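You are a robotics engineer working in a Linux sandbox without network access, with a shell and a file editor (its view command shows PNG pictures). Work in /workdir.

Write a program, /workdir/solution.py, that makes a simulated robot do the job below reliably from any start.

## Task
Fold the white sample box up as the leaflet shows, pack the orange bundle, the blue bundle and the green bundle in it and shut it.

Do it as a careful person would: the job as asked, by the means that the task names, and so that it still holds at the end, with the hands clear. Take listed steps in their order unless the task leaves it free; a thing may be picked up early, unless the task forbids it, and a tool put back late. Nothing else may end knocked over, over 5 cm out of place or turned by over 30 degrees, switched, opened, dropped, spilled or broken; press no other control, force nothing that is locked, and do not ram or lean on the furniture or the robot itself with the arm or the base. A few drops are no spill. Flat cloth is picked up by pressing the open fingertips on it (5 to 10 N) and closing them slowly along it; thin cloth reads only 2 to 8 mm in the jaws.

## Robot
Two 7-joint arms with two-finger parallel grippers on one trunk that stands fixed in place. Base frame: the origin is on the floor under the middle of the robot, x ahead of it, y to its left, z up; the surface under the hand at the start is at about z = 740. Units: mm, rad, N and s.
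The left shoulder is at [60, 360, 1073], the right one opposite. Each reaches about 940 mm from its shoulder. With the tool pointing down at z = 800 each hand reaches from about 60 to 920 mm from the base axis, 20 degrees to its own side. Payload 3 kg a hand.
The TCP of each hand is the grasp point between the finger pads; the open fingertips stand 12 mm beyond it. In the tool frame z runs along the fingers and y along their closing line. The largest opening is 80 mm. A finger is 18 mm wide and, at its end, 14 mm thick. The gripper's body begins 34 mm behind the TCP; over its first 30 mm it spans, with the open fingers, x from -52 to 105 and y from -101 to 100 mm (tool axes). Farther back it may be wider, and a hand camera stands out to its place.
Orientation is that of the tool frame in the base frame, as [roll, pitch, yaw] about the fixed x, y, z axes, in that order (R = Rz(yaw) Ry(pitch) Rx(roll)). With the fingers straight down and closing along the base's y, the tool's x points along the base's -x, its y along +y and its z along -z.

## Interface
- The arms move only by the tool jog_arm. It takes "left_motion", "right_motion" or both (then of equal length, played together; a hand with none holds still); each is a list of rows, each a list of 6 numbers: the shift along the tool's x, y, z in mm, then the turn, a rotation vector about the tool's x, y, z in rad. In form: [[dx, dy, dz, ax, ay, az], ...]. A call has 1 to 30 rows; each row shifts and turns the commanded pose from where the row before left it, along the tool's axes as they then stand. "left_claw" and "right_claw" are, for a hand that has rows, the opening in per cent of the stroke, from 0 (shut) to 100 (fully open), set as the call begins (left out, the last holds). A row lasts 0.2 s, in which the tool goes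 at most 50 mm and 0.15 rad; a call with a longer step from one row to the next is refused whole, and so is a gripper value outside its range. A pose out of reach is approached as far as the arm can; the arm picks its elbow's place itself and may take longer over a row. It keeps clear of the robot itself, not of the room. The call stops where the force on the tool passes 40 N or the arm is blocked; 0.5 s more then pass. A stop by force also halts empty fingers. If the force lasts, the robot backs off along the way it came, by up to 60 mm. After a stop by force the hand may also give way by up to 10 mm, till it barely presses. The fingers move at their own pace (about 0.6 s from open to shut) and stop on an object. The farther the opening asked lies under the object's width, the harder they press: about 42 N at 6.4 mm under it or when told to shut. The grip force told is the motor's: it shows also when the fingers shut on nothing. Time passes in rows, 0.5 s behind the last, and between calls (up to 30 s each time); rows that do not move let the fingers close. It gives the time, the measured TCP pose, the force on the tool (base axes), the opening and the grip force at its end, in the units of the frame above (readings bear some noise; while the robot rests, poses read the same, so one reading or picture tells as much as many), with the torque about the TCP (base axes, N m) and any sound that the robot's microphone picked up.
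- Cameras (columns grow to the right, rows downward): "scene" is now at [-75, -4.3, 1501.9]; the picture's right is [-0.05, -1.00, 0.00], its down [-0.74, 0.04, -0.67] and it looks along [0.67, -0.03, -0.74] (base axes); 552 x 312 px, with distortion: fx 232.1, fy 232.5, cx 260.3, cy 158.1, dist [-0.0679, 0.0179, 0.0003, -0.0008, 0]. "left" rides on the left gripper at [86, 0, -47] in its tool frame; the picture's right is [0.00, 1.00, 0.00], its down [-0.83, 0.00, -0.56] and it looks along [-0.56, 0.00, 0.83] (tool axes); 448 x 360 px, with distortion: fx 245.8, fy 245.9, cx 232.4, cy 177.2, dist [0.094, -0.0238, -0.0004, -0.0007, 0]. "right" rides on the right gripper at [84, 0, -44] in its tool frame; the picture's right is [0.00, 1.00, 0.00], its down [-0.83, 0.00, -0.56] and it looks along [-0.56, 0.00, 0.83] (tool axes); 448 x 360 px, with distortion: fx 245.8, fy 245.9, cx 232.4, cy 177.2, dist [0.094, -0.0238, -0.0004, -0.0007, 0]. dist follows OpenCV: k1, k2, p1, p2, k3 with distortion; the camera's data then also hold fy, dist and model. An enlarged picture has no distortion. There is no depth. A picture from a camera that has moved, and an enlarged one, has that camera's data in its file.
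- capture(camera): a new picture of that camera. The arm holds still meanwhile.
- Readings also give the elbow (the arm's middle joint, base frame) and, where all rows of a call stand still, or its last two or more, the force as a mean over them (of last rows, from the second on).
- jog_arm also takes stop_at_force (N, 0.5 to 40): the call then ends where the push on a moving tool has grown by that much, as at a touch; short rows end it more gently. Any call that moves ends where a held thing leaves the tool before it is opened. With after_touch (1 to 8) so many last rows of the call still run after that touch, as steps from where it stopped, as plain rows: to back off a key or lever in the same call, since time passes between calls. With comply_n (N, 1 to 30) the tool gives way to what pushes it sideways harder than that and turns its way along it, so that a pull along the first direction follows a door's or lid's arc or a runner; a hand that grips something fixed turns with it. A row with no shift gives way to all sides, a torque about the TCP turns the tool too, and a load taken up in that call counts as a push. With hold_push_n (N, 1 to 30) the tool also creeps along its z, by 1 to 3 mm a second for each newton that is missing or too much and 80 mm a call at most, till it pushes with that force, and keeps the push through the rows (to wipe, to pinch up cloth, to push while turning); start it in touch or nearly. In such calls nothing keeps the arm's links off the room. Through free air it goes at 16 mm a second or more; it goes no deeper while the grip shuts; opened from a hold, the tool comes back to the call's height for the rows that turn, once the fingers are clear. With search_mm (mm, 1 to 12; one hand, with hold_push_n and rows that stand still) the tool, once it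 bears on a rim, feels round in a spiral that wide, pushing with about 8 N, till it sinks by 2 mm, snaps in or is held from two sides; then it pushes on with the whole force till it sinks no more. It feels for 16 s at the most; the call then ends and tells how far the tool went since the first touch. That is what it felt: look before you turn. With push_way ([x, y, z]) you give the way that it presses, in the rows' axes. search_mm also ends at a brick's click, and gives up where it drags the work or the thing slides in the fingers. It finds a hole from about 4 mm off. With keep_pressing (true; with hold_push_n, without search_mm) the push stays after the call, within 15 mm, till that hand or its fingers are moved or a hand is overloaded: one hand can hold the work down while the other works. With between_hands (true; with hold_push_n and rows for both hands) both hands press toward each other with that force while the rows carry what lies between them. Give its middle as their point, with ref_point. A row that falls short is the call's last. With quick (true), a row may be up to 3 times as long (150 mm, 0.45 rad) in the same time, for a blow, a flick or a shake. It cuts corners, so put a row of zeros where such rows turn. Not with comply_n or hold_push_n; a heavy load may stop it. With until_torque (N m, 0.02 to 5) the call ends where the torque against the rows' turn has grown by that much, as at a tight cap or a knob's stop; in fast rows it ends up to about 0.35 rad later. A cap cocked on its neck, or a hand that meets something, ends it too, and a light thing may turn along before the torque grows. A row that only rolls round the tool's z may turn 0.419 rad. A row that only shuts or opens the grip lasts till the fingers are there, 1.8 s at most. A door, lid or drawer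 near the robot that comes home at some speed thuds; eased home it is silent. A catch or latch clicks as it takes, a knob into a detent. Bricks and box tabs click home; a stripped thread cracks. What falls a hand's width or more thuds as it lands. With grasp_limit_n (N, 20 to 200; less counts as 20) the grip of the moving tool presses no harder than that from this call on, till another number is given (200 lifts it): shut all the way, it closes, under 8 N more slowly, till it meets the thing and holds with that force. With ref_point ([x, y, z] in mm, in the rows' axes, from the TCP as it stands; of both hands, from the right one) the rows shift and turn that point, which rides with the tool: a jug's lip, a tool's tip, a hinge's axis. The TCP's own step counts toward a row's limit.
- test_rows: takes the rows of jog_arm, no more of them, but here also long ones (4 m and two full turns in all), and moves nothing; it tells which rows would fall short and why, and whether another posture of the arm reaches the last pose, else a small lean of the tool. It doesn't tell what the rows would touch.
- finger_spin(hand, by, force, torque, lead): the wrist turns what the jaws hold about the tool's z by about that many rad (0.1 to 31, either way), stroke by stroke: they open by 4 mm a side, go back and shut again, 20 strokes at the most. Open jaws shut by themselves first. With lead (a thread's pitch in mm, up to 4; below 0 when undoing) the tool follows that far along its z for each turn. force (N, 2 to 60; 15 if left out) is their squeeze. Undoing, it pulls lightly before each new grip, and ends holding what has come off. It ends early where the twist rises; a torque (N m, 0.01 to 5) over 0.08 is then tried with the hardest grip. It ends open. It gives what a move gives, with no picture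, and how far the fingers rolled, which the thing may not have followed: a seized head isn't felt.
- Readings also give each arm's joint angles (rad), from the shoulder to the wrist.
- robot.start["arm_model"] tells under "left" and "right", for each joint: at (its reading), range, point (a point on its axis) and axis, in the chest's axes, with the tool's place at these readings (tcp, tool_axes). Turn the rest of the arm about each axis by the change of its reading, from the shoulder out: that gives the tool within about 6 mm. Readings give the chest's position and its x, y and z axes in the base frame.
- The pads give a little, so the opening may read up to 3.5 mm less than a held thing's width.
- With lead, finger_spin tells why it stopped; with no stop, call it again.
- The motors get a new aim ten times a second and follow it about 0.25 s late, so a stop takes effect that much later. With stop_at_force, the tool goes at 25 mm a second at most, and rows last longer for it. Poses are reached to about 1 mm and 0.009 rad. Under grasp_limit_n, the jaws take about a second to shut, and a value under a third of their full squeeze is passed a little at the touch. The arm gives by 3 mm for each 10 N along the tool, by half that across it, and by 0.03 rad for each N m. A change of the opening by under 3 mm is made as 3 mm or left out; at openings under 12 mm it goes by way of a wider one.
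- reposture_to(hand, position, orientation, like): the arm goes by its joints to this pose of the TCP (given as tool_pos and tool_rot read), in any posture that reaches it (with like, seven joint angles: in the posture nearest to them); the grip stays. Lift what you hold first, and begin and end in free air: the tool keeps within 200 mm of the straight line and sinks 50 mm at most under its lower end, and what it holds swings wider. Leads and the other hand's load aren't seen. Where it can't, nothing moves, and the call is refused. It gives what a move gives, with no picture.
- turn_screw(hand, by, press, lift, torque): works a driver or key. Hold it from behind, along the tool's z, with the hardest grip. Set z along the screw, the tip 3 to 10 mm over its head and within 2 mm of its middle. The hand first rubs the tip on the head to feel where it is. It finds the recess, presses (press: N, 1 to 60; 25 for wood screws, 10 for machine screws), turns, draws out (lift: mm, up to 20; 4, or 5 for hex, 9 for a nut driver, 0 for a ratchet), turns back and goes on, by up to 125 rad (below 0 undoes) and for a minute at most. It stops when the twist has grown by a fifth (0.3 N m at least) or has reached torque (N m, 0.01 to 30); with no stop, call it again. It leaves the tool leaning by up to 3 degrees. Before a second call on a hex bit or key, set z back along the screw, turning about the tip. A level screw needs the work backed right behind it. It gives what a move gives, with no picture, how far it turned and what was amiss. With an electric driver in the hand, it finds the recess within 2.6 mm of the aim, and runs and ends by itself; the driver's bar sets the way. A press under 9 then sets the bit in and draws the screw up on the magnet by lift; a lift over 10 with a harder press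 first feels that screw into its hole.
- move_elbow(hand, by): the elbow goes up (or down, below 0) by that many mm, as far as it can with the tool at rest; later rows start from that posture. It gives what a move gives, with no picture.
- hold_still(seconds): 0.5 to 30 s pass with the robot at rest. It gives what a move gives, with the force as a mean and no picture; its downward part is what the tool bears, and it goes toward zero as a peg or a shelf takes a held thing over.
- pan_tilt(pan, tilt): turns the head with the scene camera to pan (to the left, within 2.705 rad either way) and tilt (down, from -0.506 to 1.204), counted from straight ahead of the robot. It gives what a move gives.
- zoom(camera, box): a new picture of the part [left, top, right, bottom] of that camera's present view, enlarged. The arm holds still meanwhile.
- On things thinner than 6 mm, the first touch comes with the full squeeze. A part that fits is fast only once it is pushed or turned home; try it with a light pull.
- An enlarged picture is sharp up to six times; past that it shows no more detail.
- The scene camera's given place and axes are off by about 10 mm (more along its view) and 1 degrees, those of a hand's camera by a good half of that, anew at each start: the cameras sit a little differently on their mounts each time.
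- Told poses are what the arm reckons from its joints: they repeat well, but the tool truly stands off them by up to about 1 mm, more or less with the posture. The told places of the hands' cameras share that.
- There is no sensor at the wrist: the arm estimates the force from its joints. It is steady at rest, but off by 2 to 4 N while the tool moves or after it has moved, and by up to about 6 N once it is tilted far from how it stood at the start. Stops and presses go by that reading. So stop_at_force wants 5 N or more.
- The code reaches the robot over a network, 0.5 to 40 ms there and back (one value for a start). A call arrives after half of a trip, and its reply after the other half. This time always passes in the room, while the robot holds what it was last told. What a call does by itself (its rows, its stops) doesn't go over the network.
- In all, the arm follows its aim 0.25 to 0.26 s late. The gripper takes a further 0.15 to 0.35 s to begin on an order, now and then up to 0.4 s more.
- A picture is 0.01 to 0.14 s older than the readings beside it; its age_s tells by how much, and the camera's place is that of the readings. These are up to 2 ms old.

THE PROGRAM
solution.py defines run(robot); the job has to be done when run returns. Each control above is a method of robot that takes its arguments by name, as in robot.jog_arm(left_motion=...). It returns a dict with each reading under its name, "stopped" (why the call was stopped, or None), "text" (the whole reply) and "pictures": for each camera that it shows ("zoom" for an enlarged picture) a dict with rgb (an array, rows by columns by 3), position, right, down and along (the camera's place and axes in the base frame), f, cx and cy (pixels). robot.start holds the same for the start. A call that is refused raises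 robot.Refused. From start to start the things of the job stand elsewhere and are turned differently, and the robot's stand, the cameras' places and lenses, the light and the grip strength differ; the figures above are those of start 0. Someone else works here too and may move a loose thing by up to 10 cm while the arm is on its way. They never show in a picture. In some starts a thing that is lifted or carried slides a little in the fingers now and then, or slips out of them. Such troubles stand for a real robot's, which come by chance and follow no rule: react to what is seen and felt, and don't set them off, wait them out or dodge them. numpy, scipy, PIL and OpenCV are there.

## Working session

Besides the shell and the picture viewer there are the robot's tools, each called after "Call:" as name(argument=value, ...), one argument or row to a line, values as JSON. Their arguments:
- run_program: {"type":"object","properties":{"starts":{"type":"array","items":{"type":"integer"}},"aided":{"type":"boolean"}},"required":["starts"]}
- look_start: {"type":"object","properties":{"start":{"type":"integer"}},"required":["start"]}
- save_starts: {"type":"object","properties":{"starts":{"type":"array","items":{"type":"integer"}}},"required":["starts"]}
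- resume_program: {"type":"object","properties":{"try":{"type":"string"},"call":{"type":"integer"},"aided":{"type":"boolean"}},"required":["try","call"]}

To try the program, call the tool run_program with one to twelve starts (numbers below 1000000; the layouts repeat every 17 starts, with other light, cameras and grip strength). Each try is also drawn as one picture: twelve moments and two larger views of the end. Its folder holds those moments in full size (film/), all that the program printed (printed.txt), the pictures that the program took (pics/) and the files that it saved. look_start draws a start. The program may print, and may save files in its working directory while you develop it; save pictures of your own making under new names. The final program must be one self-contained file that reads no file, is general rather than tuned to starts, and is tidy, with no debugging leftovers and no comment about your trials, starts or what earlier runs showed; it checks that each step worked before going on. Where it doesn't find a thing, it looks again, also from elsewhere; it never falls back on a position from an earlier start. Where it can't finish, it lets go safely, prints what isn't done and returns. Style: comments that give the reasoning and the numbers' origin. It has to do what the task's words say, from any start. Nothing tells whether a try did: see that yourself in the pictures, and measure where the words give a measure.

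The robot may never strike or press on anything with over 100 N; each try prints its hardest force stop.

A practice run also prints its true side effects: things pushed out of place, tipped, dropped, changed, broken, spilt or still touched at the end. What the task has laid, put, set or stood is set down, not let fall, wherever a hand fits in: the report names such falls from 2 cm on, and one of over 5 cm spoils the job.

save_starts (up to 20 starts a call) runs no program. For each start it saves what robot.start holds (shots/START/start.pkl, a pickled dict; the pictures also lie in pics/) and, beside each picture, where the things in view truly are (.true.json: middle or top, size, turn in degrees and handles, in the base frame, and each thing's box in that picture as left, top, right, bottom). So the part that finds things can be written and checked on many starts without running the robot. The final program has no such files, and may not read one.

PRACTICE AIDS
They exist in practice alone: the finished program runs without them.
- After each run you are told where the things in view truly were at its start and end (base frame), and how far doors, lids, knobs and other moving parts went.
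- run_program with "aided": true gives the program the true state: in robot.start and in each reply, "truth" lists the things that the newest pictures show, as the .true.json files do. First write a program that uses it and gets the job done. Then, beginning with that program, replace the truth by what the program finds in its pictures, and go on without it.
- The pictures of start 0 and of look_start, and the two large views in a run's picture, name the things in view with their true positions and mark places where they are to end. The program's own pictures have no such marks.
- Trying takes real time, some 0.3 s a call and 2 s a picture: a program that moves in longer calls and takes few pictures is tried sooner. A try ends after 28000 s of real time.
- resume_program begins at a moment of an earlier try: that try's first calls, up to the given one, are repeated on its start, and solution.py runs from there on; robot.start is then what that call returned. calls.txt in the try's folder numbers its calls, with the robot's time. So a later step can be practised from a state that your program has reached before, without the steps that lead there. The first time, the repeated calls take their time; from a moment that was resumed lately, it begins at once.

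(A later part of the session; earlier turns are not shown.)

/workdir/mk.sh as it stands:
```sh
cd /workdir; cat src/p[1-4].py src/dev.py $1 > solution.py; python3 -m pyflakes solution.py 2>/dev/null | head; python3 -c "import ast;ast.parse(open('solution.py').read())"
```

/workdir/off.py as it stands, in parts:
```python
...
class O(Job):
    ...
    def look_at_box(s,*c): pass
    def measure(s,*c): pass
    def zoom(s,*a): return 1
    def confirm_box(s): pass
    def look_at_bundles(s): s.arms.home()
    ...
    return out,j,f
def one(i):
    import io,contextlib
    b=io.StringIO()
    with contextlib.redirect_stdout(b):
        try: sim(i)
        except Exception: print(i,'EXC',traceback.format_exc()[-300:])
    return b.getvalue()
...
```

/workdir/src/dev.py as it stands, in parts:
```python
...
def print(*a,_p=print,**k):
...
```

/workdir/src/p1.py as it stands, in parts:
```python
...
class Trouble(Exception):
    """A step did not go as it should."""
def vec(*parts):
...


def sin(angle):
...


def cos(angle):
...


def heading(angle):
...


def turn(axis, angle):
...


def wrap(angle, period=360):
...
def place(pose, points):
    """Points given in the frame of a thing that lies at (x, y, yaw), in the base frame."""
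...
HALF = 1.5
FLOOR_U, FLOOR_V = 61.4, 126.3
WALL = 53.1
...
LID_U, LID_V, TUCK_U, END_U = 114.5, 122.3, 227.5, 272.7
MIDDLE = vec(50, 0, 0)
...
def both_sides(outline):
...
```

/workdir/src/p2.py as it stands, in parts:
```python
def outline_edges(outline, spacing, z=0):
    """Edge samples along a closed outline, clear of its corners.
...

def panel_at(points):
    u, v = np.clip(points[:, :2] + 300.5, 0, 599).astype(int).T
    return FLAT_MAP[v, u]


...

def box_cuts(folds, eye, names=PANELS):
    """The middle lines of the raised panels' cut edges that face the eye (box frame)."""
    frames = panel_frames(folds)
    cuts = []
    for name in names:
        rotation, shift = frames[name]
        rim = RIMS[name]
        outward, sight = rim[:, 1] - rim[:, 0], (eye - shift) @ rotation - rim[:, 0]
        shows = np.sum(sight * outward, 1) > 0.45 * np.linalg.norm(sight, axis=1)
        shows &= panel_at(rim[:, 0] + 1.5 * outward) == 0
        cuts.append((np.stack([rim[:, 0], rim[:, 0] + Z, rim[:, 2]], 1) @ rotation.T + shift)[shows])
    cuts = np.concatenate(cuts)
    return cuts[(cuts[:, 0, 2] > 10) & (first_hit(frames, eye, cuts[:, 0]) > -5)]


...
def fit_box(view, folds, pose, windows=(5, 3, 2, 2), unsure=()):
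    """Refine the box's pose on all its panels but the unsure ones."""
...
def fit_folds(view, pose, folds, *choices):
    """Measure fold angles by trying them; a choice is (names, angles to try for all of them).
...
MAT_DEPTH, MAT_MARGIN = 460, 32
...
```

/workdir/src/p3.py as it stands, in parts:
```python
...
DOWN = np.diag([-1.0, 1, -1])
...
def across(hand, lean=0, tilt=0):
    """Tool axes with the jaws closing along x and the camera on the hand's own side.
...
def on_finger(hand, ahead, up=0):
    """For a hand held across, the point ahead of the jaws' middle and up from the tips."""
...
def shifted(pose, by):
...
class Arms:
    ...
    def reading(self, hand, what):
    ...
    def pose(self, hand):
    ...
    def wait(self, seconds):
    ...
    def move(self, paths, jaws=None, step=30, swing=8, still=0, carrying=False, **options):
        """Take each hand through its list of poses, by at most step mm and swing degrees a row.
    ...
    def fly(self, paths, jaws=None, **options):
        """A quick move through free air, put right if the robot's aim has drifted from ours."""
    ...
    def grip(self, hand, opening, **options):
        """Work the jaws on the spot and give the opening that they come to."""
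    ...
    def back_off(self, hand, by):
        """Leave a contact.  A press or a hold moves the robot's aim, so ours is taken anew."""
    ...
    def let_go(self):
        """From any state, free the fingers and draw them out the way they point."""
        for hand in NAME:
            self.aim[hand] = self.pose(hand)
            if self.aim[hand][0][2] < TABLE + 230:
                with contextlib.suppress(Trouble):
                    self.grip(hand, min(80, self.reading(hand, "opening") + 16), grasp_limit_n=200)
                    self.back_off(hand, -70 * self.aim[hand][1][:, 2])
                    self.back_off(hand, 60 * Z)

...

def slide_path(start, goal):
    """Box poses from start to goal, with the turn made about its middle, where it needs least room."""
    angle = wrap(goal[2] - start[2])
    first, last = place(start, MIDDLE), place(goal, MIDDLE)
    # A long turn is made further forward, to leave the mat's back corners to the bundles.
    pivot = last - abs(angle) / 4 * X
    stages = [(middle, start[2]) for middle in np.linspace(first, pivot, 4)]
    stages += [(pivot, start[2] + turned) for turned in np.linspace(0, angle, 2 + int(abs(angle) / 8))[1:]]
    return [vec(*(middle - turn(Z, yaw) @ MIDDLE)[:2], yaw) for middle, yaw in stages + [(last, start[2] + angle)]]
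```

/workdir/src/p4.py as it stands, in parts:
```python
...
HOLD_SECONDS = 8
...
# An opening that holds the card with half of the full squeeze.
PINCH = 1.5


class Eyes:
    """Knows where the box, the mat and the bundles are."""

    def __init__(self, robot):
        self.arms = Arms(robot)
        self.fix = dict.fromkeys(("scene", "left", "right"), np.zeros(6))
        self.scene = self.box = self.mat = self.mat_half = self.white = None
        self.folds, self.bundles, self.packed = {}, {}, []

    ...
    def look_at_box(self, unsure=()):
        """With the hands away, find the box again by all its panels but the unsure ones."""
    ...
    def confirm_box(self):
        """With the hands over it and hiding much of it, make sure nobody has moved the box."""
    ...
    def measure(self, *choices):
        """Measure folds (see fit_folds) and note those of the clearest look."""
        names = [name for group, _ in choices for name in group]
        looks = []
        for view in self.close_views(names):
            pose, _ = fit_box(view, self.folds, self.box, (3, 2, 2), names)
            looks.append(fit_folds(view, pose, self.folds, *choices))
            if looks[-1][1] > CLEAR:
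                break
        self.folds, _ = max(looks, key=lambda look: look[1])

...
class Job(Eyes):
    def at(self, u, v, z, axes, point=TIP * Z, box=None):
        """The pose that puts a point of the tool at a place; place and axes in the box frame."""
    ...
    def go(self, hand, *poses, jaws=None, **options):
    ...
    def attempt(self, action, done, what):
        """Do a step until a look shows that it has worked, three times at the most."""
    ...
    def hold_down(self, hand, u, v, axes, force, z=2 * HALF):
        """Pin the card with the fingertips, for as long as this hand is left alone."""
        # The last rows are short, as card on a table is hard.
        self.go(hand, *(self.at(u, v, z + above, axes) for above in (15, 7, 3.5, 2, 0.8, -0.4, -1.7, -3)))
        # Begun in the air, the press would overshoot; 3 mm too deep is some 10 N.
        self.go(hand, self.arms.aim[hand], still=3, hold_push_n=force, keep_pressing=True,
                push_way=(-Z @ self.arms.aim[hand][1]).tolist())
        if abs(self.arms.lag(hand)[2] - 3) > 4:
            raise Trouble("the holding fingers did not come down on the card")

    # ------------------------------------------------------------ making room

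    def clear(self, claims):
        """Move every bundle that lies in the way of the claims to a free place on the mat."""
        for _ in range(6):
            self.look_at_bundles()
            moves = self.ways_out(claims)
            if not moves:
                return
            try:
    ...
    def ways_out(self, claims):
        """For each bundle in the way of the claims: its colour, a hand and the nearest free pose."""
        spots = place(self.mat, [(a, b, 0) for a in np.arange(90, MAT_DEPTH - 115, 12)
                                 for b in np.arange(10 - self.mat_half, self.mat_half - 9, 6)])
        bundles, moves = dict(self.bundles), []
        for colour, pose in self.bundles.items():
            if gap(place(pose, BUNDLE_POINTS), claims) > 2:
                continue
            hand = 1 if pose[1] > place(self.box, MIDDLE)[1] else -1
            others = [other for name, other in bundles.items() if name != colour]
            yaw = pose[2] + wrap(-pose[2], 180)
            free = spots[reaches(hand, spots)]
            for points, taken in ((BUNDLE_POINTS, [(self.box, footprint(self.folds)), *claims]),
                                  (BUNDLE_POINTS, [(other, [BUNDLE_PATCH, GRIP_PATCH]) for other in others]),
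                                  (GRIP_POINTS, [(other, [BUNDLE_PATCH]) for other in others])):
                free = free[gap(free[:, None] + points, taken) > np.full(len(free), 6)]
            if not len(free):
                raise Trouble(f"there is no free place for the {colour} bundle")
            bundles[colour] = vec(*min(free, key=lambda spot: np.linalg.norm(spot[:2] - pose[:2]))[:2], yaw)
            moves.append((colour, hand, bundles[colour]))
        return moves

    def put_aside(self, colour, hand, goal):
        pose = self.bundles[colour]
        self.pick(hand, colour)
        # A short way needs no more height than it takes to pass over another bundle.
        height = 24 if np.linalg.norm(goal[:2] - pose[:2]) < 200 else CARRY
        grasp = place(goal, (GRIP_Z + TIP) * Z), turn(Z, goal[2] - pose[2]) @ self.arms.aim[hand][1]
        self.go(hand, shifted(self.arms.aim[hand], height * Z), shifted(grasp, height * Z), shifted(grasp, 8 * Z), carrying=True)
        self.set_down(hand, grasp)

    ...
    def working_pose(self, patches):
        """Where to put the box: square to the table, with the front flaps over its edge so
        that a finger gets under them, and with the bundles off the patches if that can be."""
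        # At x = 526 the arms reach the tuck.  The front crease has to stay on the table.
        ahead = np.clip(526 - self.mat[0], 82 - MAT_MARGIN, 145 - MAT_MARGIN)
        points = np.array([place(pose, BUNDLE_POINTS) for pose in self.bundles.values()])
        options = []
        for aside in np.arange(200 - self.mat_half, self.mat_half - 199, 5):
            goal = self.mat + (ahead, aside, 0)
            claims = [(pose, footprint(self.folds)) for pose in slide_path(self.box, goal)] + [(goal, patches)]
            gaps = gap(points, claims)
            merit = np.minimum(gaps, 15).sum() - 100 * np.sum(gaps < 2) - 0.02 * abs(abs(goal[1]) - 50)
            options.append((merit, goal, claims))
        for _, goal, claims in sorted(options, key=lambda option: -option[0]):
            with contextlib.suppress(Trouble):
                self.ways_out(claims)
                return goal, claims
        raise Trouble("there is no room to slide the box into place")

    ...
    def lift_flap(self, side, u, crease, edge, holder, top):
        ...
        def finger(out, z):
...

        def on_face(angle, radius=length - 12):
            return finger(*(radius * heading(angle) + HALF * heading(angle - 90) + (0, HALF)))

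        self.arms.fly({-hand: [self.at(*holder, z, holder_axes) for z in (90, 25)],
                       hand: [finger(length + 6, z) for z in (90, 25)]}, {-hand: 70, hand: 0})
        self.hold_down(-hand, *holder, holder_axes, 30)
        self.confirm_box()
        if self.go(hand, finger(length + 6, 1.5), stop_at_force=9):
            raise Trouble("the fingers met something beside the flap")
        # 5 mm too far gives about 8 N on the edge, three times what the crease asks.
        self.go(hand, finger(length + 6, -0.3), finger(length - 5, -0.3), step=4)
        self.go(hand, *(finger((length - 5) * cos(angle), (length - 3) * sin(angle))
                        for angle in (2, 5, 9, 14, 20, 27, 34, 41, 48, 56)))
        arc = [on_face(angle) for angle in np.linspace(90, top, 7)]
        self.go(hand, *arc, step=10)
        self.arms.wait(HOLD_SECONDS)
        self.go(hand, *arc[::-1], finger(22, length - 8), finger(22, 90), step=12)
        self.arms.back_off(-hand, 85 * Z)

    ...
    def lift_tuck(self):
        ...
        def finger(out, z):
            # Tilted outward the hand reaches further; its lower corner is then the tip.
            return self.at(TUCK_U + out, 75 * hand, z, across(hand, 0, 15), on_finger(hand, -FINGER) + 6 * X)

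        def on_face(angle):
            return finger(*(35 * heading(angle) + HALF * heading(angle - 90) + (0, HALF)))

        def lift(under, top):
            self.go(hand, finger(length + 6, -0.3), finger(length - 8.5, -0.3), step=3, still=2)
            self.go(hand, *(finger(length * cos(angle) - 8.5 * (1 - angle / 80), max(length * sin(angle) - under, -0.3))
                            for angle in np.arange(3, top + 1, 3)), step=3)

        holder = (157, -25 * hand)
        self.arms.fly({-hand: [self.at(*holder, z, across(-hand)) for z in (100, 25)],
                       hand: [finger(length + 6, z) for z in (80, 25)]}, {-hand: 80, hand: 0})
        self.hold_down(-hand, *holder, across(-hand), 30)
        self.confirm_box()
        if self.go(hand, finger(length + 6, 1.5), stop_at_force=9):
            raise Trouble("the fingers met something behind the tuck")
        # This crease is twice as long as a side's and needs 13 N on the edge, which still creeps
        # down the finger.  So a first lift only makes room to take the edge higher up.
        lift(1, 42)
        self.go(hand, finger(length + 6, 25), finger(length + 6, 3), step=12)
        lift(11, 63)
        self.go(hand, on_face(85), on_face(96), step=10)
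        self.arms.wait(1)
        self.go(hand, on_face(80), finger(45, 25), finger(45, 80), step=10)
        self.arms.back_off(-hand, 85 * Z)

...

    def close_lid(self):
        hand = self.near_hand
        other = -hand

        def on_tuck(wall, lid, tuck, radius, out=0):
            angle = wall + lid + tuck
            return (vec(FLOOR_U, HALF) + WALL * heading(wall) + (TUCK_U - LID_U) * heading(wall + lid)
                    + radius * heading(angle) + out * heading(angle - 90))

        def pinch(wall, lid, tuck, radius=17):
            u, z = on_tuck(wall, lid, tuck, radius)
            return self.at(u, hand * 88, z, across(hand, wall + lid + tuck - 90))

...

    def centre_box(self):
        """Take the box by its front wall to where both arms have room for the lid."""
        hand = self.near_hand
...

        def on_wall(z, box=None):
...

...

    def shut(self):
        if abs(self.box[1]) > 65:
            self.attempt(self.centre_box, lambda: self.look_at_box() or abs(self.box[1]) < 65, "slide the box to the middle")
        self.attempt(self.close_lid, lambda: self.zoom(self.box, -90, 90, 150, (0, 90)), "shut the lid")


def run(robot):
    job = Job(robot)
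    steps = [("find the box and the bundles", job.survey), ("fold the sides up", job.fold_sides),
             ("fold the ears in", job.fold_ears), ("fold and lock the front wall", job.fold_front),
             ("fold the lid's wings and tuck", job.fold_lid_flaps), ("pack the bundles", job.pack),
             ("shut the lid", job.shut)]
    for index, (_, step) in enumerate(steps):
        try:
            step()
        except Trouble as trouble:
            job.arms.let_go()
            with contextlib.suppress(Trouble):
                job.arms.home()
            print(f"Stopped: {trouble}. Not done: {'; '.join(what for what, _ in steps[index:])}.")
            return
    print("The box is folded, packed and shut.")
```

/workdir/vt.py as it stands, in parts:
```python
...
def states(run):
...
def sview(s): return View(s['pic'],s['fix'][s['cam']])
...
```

```bash
cd /workdir; cat > ed.py <<'E'
class Ed:
    def __init__(s,p): s.p='/workdir/'+p; s.s=open(s.p).read()
    def __enter__(s): return s
    def __exit__(s,t,*a):
        if t is None: open(s.p,'w').write(s.s)
    def rep(s,a,b,n=1):
        assert s.s.count(a)==n or (n==0 and a in s.s),(a,s.s.count(a)); s.s=s.s.replace(a,b)
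    def cut(s,a,b,new):
        assert s.s.count(a)==1,(a,s.s.count(a)); i=s.s.index(a); j=s.s.index(b,i) if b else len(s.s); s.s=s.s[:i]+new+s.s[j:]
E
python3 - <<'E'
from ed import Ed
with Ed('src/p4.py') as e:
    e.rep('''    # ------------------------------------------------------------ making room
''','''    def skim(self, hand, pose):
        """Lower the fingertips to 1 mm above the table, where pose would have them on it, and
        tell how high that is.  The card's edge is too thin to be met without feeling for the
        table, and tips that slide on the mat judder."""
        if self.go(hand, shifted(pose, 3 * Z), stop_at_force=9):
            raise Trouble("the fingers met something beside the flap")
        self.go(hand, shifted(pose, -2.5 * Z), step=0.9, still=1)
        height = (self.arms.pose(hand)[0] - pose[0])[2] + 1
        self.go(hand, shifted(pose, 3 * Z))
        self.arms.aim[hand] = self.arms.pose(hand)
        self.go(hand, shifted(pose, height * Z))
        return height

    # ------------------------------------------------------------ making room
''')
    e.cut('''        if self.go(hand, finger(length + 6, 1.5), stop_at_force=9):
            raise Trouble("the fingers met something beside the flap")''','        arc = [on_face(angle)','''        low = self.skim(hand, finger(length + 6, 0))
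        # 5 mm too far gives about 10 N on the edge, three times what the crease asks.
        self.go(hand, finger(length - 5, low), step=4)
        self.go(hand, *(finger((length - 5) * cos(angle), low + (length - 4) * sin(angle))
                        for angle in (2, 5, 9, 14, 20, 27, 34, 41, 48, 56)))
''')
    e.cut('''            # Tilted outward the hand reaches further; its lower''','        def on_face(angle):','''            # The far finger's pad does the work, which keeps the hand's body off what stands
            # behind the mat.  The lean lifts the near finger over the lid; the tilt, which
            # makes a corner of the pad the tip, keeps the wrist off the other hand's.
            return self.at(TUCK_U + out, 75 * hand, z, across(hand, -2.5, TILT), on_finger(hand, 40) + 6 * X)

''')
    e.cut('''        def lift(under, top):''','''        self.go(hand, on_face(85), on_face(96), step=10)''','''        def lift(under, top):
            self.go(hand, finger(length - 7.5, low), step=3, still=2)
            self.go(hand, *(finger(length * cos(angle) - 7.5 * (1 - angle / 80), max(length * sin(angle) - under, 0) + low)
                            for angle in np.arange(3, top + 1, 3)), step=3)

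        holder = (157, -25 * hand)
        self.arms.fly({-hand: [self.at(*holder, z, across(-hand)) for z in (100, 25)],
                       hand: [finger(length + 6, z) for z in (80, 25)]}, {-hand: 80, hand: 80})
        self.hold_down(-hand, *holder, across(-hand), 30)
        self.confirm_box()
        low = self.skim(hand, finger(length + 6, 0))
        # This crease is twice as long as a side's and needs 13 N on the edge, which still creeps
        # down the finger.  So a first lift only makes room to take the edge higher up.
        lift(2, 42)
        self.go(hand, finger(length + 6, 25), finger(length + 6, low + 1), step=12)
        lift(12, 63)
''')
    e.rep("PINCH = 1.5\n","PINCH = 1.5\nTILT = 15\n")
    e.rep("np.arange(90, MAT_DEPTH - 115, 12)","np.arange(90, MAT_DEPTH - 125, 12)")
    e.rep('''        for aside in np.arange(200 - self.mat_half, self.mat_half - 199, 5):
            goal = self.mat + (ahead, aside, 0)
''','''        # The flaps stay on the mat, and the far hand has to reach the lid.
        for y in np.arange(max(self.mat[1] + 200 - self.mat_half, -120), min(self.mat[1] + self.mat_half - 200, 120), 5):
            goal = vec(self.mat[0] + ahead, y, 0)
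''')
    e.rep("0.02 * abs(abs(goal[1]) - 50)","0.02 * abs(abs(y) - 50)")
with Ed('src/p3.py') as e:
    e.rep('''                    self.grip(hand, min(80, self.reading(hand, "opening") + 16), grasp_limit_n=200)
''','''                    # Empty shut jaws stay shut, lest they push the card beside them.
                    if self.reading(hand, "opening") > 1:
                        self.grip(hand, min(80, self.reading(hand, "opening") + 16), grasp_limit_n=200)
''')
with Ed('off.py') as e:
    e.rep("    def put_aside(s","    def skim(s,hand,pose): s.go(hand,shifted(pose,Z)); return 1\n    def put_aside(s")
    e.rep("def one(i):","TILT=float(os.environ.get('TILT',15))\ndef one(i):")
E
for t in 15 8 0; do TILT=$t ALL=1 python3 off.py 1 13 2>&1 | grep "lid_flaps\|EXC"; done; python3 off.py 5 2 3 15 7 2>&1 | tail -22
```

```text
1 fold_lid_flaps arms  18 black/body | short 0 0 | low 30 rcam | q4min 1.09 | lim 0.38 l2 | xmax 879  [526. -95.   0.]
13 fold_lid_flaps arms  18 body/black | short 0 0 | low 30 lcam | q4min 1.24 | lim 0.37 l2 | xmax 879  [526.  50.   0.]
1 fold_lid_flaps arms  11 black/black | short 0 0 | low 42 rbody | q4min 1.09 | lim 0.38 l2 | xmax 879  [526. -95.   0.]
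13 fold_lid_flaps arms  11 black/black | short 0 0 | low 42 lbody | q4min 1.19 | lim 0.39 l2 | xmax 879  [526.  50.   0.]
1 fold_lid_flaps arms  -3 l6/bulge | short 0 0 | low 42 rbody | q4min 1.09 | lim 0.38 l2 | xmax 879  [526. -95.   0.]
13 fold_lid_flaps arms  -0 bulge/l6 | short 0 0 | low 42 lbody | q4min 1.13 | lim 0.40 l2 | xmax 879  [526.  50.   0.]
5 EXC 38, in sim
    getattr(j,n)(); out[n]=(f.clr,max(f.short.values()),f.lim,f.low,f.q4); r=f.report()
    ~~~~~~~~~~~~^^
  File "<string>", line 393, in fold_sides
  File "<string>", line 329, in arrange
  File "<string>", line 308, in working_pose
Trouble: there is no room to slide the box into place

   aside orange 1 [646. 133.  -4.] -> [756. 153.   0.]
   aside blue -1 [ 666. -374.   -5.] -> [ 672. -375.    0.]
2 fold_ears      arms  50 nub/nub | short 0 0 | low 46 lbody | q4min 1.09 | lim 0.38 r4 | xmax 812  [526. -85.   0.]
   aside blue -1 [ 599. -349. -161.] -> [ 601. -351. -180.]
3 fold_ears      arms  50 nub/nub | short 0 0 | low 46 lbody | q4min 1.16 | lim 0.39 r4 | xmax 812  [ 526. -110.    0.]
3 shut           arms  28 nub/l6 | short 0 0 | low 24 rnub | q4min 1.23 | lim 0.06 l7 | xmax 861  [526. -40.   0.]
   aside blue -1 [ 582. -363.   -2.] -> [ 576. -369.    0.]
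15 fold_ears      arms  50 nub/bulge | short 0 0 | low 46 lbody | q4min 1.08 | lim 0.37 l2 | xmax 812  [ 526. -115.    0.]
   aside orange 1 [649. 108.  -4.] -> [528. 111.   0.]
7 fold_ears      arms  49 nub/bulge | short 0 0 | low 46 lbody | q4min 0.99 | lim 0.34 l2 | xmax 812  [526. -50.   0.]
7 shut           arms  28 nub/l6 | short 0 0 | low 24 rnub | q4min 1.19 | lim 0.14 r4 | xmax 861  [526. -50.   0.]
```

```bash
cd /workdir && python3 - <<'E'
from ed import Ed
with Ed('src/p3.py') as e:
    e.cut("def slide_path(",None,'''def slide_path(start, goal):
    """Box poses from start to goal, with the turn made about its middle, where it needs least room."""
    first = vec(*place(start, MIDDLE)[:2], start[2])
    last = vec(*place(goal, MIDDLE)[:2], start[2] + wrap(goal[2] - start[2]))
    stops = [first, last]
    if abs(last[2] - first[2]) > 45:
        # A long turn is made on the spot and further forward, which leaves the mat's back
        # corners to the bundles.
        stops[1:1] = [vec(last[0] - 45, last[1], yaw) for yaw in (first[2], last[2])]
    stages = np.concatenate([np.linspace(a, b, 4 + int(abs(b[2] - a[2]) / 8)) for a, b in zip(stops, stops[1:])])
    return [stage - turn(Z, stage[2]) @ MIDDLE for stage in stages]
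''')
with Ed('src/p4.py') as e:
    e.rep("TILT = 15\n",""); e.rep("across(hand, -2.5, TILT)","across(hand, -2.5, 15)")
E
python3 off.py $(seq 0 16) 2>&1 | cut -c1-130 | grep -v " shut .*arms  2[0-9]"
```

```text
0 fold_ears      arms  50 nub/nub | short 0 0 | low 46 lbody | q4min 1.25 | lim 0.42 l2 | xmax 812  [526. -60.   0.]
   aside blue -1 [ 593. -362. -171.] -> [ 588. -363. -180.]
1 fold_ears      arms  50 nub/nub | short 0 0 | low 46 lbody | q4min 1.10 | lim 0.38 l2 | xmax 812  [526. -95.   0.]
   aside orange 1 [646. 133.  -4.] -> [756. 153.   0.]
   aside blue -1 [ 666. -374.   -5.] -> [ 708. -375.    0.]
2 fold_ears      arms  50 nub/nub | short 0 0 | low 46 lbody | q4min 1.07 | lim 0.37 r4 | xmax 812  [526. -85.   0.]
   aside blue -1 [ 599. -349. -161.] -> [ 601. -351. -180.]
3 fold_ears      arms  50 nub/nub | short 0 0 | low 46 lbody | q4min 1.16 | lim 0.39 r4 | xmax 812  [ 526. -110.    0.]
   aside orange 1 [602. 170. 177.] -> [600. 185. 180.]
4 fold_ears      arms  50 nub/nub | short 0 0 | low 46 rbody | q4min 1.27 | lim 0.43 r4 | xmax 812  [526. -55.   0.]
   aside orange 1 [ 711.   88. -170.] -> [ 577.  109. -180.]
5 fold_ears      arms  50 nub/bulge | short 0 0 | low 46 lbody | q4min 1.01 | lim 0.35 l2 | xmax 812  [526. -90.   0.]
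6 fold_ears      arms  50 nub/nub | short 0 0 | low 46 rbody | q4min 1.27 | lim 0.43 r4 | xmax 812  [526. -55.   0.]
   aside orange 1 [649. 108.  -4.] -> [528. 111.   0.]
7 fold_ears      arms  50 nub/nub | short 0 0 | low 46 lbody | q4min 1.06 | lim 0.37 l2 | xmax 812  [526. -50.   0.]
8 fold_ears      arms  50 nub/nub | short 0 0 | low 46 lbody | q4min 1.26 | lim 0.43 r4 | xmax 812  [526. -70.   0.]
9 fold_ears      arms  50 nub/nub | short 0 0 | low 46 lbody | q4min 1.28 | lim 0.43 l2 | xmax 812  [526. -15.   0.]
10 fold_ears      arms  50 nub/nub | short 0 0 | low 46 lbody | q4min 1.27 | lim 0.44 l4 | xmax 812  [526.  30.   0.]
11 fold_ears      arms  50 nub/nub | short 0 0 | low 46 rbody | q4min 1.09 | lim 0.38 r4 | xmax 812  [ 526. -120.    0.]
12 fold_ears      arms  50 nub/nub | short 0 0 | low 46 lbody | q4min 1.28 | lim 0.44 l4 | xmax 812  [526.  45.   0.]
13 fold_ears      arms  50 nub/nub | short 0 0 | low 46 lbody | q4min 1.27 | lim 0.42 l4 | xmax 812  [526.  50.   0.]
14 fold_ears      arms  49 nub/bulge | short 0 0 | low 46 lbody | q4min 1.01 | lim 0.35 l2 | xmax 812  [526. -75.   0.]
   aside blue -1 [ 582. -363.   -2.] -> [ 576. -369.    0.]
15 fold_ears      arms  50 nub/nub | short 0 0 | low 46 lbody | q4min 1.14 | lim 0.39 r4 | xmax 812  [ 526. -115.    0.]
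16 fold_ears      arms  50 nub/nub | short 0 0 | low 46 rbody | q4min 1.30 | lim 0.44 l4 | xmax 812  [526.  10.   0.]
```

```bash
cd /workdir && python3 - <<'E'
from ed import Ed
with Ed('src/p1.py') as e:
    e.rep('''

def panel_at(points):''','''# The orange frame that is printed on the lid's outside.
PRINT = outline_edges(both_sides([(138, 106), (204, 106)]), 5, -HALF)


def panel_at(points):''') if 'def panel_at' in e.s else None
with Ed('src/p2.py') as e:
    if 'def panel_at' in e.s: e.rep('''

def panel_at(points):''','''
# The orange frame that is printed on the lid's outside.
PRINT = outline_edges(both_sides([(138, 106), (204, 106)]), 5, -HALF)


def panel_at(points):''')
E
grep -n "PRINT\|^def box_cuts\|^RIMS" src/p1.py src/p2.py; python3 - <<'E'
from ed import Ed
import os
f='src/p1.py' if 'def box_cuts' in open('/workdir/src/p1.py').read() else 'src/p2.py'
with Ed(f) as e:
    e.rep('''    """The middle lines of the raised panels' cut edges that face the eye (box frame)."""''','''    """The brown lines that face the eye: the raised panels' cut edges and the print (box frame)."""''')
    e.rep('''    cuts = np.concatenate(cuts)
''','''        if name == "lid" and ((eye - shift) @ rotation)[2] < -0.3 * np.linalg.norm(eye):
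            cuts.append(PRINT @ rotation.T + shift)
    cuts = np.concatenate(cuts)
''')
E
cat > /tmp/a.py <<'E'
exec(open('vt.py').read())
W=[('wing',1),('wing',-1)]
for i in (1,2,5,13):
  S=states(f'046_start{i}')
  for s in (S[-1],[q for q in S if 'look_at_box' in q['where']][-1]):
    v=sview(s); F=dict(s['folds']); names=['back wall','lid','tuck']+W; t=time.time()
    G={**F,'back wall':87,'lid':92,'tuck':88}
    p,sh=fit_box(v,G,s['box'],(5,3,2),names)
    f,c=fit_folds(v,p,G,(['back wall'],np.r_[0:80:3,81:92]),(['lid'],np.r_[0:84:3,84:96]),(['tuck'],[50]),(W,[96]))
    print(i,s['box'],p,s['T']['box'],'%.2f'%sh,f['back wall'],f['lid'],'%.2f'%c,s['T']['BW'],s['T']['LID'],'%.0fs'%(time.time()-t), 'all', fit_box(v,f,p))
E
python3 /tmp/a.py
```

```text
src/p2.py:30:RIMS = {name: outline_edges(panel[3], 5) for name, panel in PANELS.items()}
src/p2.py:33:PRINT = outline_edges(both_sides([(138, 106), (204, 106)]), 5, -HALF)
src/p2.py:82:def box_cuts(folds, eye, names=PANELS):
1 [536.4  -40.41  -1.28] [532.64 -40.49  -0.43] (534, -39, 0, 0) 0.39 86 91 0.78 87.4 91.2 4s all (array([531.83, -40.03,  -0.01]), np.float64(0.658753709198813))
1 [531.64 -40.    -1.09] [537.75 -40.7   -1.6 ] (536, -39, -1, 0) 0.64 0 0 0.68 0.0 0.1 4s all (array([536.34, -40.43,  -1.32]), np.float64(0.7532467532467533))
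2 [531.   -40.95  -0.51] [527.7  -40.29   0.33] (529, -40, 0, 0) 0.38 85 94 0.76 87.2 91.6 4s all (array([527.19, -40.25,   0.42]), np.float64(0.7100271002710027))
2 [529.62 -40.    -0.49] [530.13 -40.88  -0.47] (530, -40, -1, 0) 0.58 0 0 0.61 -0.0 -0.0 4s all (array([530.67, -40.91,  -0.48]), np.float64(0.7003058103975535))
5 [528.79 -41.58  -1.17] [528.06 -40.93   0.03] (527, -40, 0, 0) 0.36 87 94 0.73 87.2 92.0 4s all (array([527.42, -40.79,   0.04]), np.float64(0.5301204819277109))
5 [526.32 -40.    -1.26] [528.25 -41.69  -1.53] (528, -41, -1, 0) 0.56 0 0 0.66 0.0 0.3 4s all (array([528.84, -41.58,  -1.18]), np.float64(0.7012578616352201))
13 [530.54  46.78   0.83] [527.89  43.15  -1.15] (529, 44, -1, 0) 0.38 85 95 0.76 87.6 92.3 4s all (array([528.1 ,  43.15,  -1.15]), np.float64(0.7054054054054054))
13 [530.43  46.7    0.82] [529.    46.78   0.66] (528, 48, 1, 0) 0.51 0 0 0.75 0.0 -0.0 4s all (array([529.49,  46.81,   0.72]), np.float64(0.6757575757575758))
```

```bash
cd /workdir && python3 - <<'E'
from ed import Ed
with Ed('src/p4.py') as e:
    e.rep("pose, _ = fit_box(view, self.folds, self.box, (3, 2, 2), names)","pose, _ = fit_box(view, self.folds, self.box, unsure=names)")
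    e.cut("    def close_lid(self):","    def centre_box(self):",'''    def raise_lid(self, hand):
        """Pinch the tuck and lead the lid up and over with it, until it slopes by 55 degrees."""
        wall_now, lid_now = self.folds["back wall"], self.folds["lid"]

        def pinch(wall, lid, tuck, radius=17):
            # The wrist can lean the hand back to just short of level.
            tuck = min(tuck, 177 - wall - lid)
            u, z = on_tuck(wall, lid, tuck, radius)
            return self.at(u, hand * 88, z, across(hand, wall + lid + tuck - 90))

        # The back wall's crease has to give first, so the other two are kept within their
        # springy range (18 degrees) until the wall stands.
        course = [(0, 0, 90), (3, 3, 85), (7, 7, 78), (12, 10, 72), (18, 12, 66), (26, 12, 60), (34, 12, 55), (42, 12, 50),
                  (50, 12, 48), (58, 12, 46), (66, 12, 45), (74, 12, 44), (81, 13, 43), (87, 15, 42), (87, 22, 40)]
        course = [(wall, max(lid, lid_now), tuck) for wall, lid, tuck in course if wall > wall_now]
        start = wall_now, lid_now, min(90, course[0][2] + 5)
        # The holder stands on the front wall's top, leaning away from the coming lid.
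        leaning = turn(Y, -25) @ DOWN
        self.arms.fly({-hand: [self.at(-59, -hand * 88, z, leaning) for z in (120, 80)],
                       hand: [pinch(*start, radius) for radius in (90, 60)]}, {-hand: 32, hand: 80})
        self.hold_down(-hand, -59, -hand * 88, leaning, 20, WALL_TOP)
        self.confirm_box()
        self.go(hand, pinch(*start))
        self.arms.grip(hand, 0)
        self.go(hand, *(pinch(*state) for state in course), step=12, carrying=True)
        self.arms.back_off(-hand, 30 * Z)
        self.arms.fly({-hand: [self.at(-80, -hand * 200, 130, leaning), self.at(40, -hand * 270, 200, across(-hand))]}, {-hand: 62})
        self.go(hand, *(pinch(87, lid, 35) for lid in (30, 38, 46, 55) if lid > min(lid_now, 54)), step=8, carrying=True)
        self.folds.update({"back wall": 87, "lid": 55})

    def tuck_in(self, hand):
        """The other hand lowers the lid while this one bends the tuck in behind the front wall."""
        lid_now = self.folds["lid"]

        def straddle(lid, aside=20, back=0):
            """One finger behind the back wall, which would lean out, and one on the lid."""
            behind, way = vec(64, 41), heading(lid + 90)
            crease = vec(FLOOR_U, HALF + WALL) + HALF * heading(lid) - behind
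            span = crease + (np.sqrt((crease @ way) ** 2 - crease @ crease + 62 ** 2) - crease @ way) * way
            u, z = behind + span / 2 + back * heading(78)
            return self.at(u, -hand * aside, z, across(-hand, -np.degrees(np.arctan2(span[1], -span[0])), 15))

        def push(lid, tuck, out=0):
            u, z = on_tuck(90, lid, tuck, 29, HALF + out)
            return self.at(u, hand * 25, z, across(hand, 10, 15), on_finger(hand, 12.5, 1))

        self.arms.fly({-hand: [straddle(lid_now, 200, 60), straddle(lid_now, back=50), straddle(lid_now, back=15)]}, {-hand: 62})
        self.go(-hand, straddle(lid_now), step=5)
        self.arms.grip(hand, 36)
        self.arms.back_off(hand, -70 * self.arms.aim[hand][1][:, 2])
        self.arms.fly({hand: [self.at(-130, hand * 60, 160, across(hand, 40)), push(lid_now, 30, 25), push(lid_now, 30, 8)]}, {hand: 0})
        # Bent past square, the tuck's edge comes down inside the wall instead of on it.
        self.go(hand, *(push(lid_now, tuck) for tuck in np.linspace(38, 103, 10)), step=5)
        for lid, tuck in ((60, 104), (64, 104), (67, 103), (70, 100)):
            self.arms.move({hand: [push(max(lid, lid_now), tuck)], -hand: [straddle(max(lid, lid_now))]}, step=5)
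        self.go(-hand, straddle(76), step=3, swing=3)
        self.go(hand, *(self.at(-85, hand * 25, z, across(hand, 10, 15)) for z in (80, 115)), step=10)
        self.go(-hand, straddle(84), step=3, swing=3)
        self.arms.wait(3)
        self.arms.fly({-hand: [straddle(84, back=60), self.at(40, -hand * 270, 200, across(-hand))]})

    def press_lid(self, hand):
        """Press the lid's front down flush and let its crease settle."""
        def over(z):
            return self.at(-30, hand * 25, z, across(hand, 10, 15))

        self.arms.fly({hand: [over(115), over(85)]}, {hand: 0})
        # Tilted and leaning, the fingers' corner is some 5 mm lower than their middle.
        self.go(hand, over(72), over(WALL_TOP + 3.5), step=3)
        self.arms.wait(HOLD_SECONDS)
        self.go(hand, over(70), step=5)
        self.arms.back_off(hand, 60 * Z)

    def close_lid(self):
        """Take the lid on from wherever it stands."""
        hand = self.near_hand
        if self.folds["back wall"] < 75 or self.folds["lid"] < 50:
            self.raise_lid(hand)
        if self.folds["lid"] < 76:
            self.tuck_in(hand)
        self.press_lid(hand)

''')
    e.cut("    def shut(self):","\n\ndef run(robot)",'''    def shut(self):
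        lid_panels = ["back wall", "lid", "tuck", ("wing", 1), ("wing", -1)]

        def centred():
            self.look_at_box()
            return abs(self.box[1]) < 65

        def done():
            self.measure((["back wall"], np.r_[0:80:3, 81:92]), (["lid"], np.r_[0:84:3, 84:96]),
                         (["tuck"], [50]), (lid_panels[3:], [96]))
            # Level is 180 degrees, and the picture tells it to within 2.
            if self.folds["back wall"] + self.folds["lid"] > 174:
                return True
            self.look_at_box()
            return False

        if not centred():
            self.attempt(self.centre_box, centred, "slide the box to the middle")
        self.folds.update({"back wall": 0, "lid": 0})
        self.attempt(self.close_lid, done, "shut the lid")
''')
    e.rep("PINCH = 1.5\n","PINCH = 1.5\n# The height of the folded front wall's top, which is also that of the shut lid.\nWALL_TOP = 58.5\n")
    e.rep('''class Eyes:''','''def on_tuck(wall, lid, tuck, radius, out=0):
    """For these three folds, the (u, z) of a point that far along the tuck and outside it."""
    angle = wall + lid + tuck
    return (vec(FLOOR_U, HALF) + WALL * heading(wall) + (TUCK_U - LID_U) * heading(wall + lid)
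            + radius * heading(angle) + out * heading(angle - 90))


class Eyes:''')
with Ed('off.py') as e:
    e.rep("    def measure(s,*c): pass\n","    def measure(s,*c):\n        if c[0][0]==['back wall']: s.folds.update({'back wall':88,'lid':92})\n")
E
ALL=1 python3 off.py 0 13 | grep "shut\|EXC" -A3 | grep -v "calib\|fold"; sh mk.sh
```

```text
0 shut           arms  28 nub/l6 | short 0 0 | low 24 rnub | q4min 1.16 | lim 0.08 l7 | xmax 861  [526. -60.   0.]
--
13 shut           arms  28 l6/nub | short 0 0 | low 24 lnub | q4min 1.19 | lim 0.14 l4 | xmax 861  [526.  50.   0.]
```

```bash
cd /workdir && sed -i 's/for wall, lid, tuck in course if wall > wall_now\]/for wall, lid, tuck in course if wall > min(wall_now, 86)]/' src/p4.py && sh mk.sh
```

```text
(no output)
```

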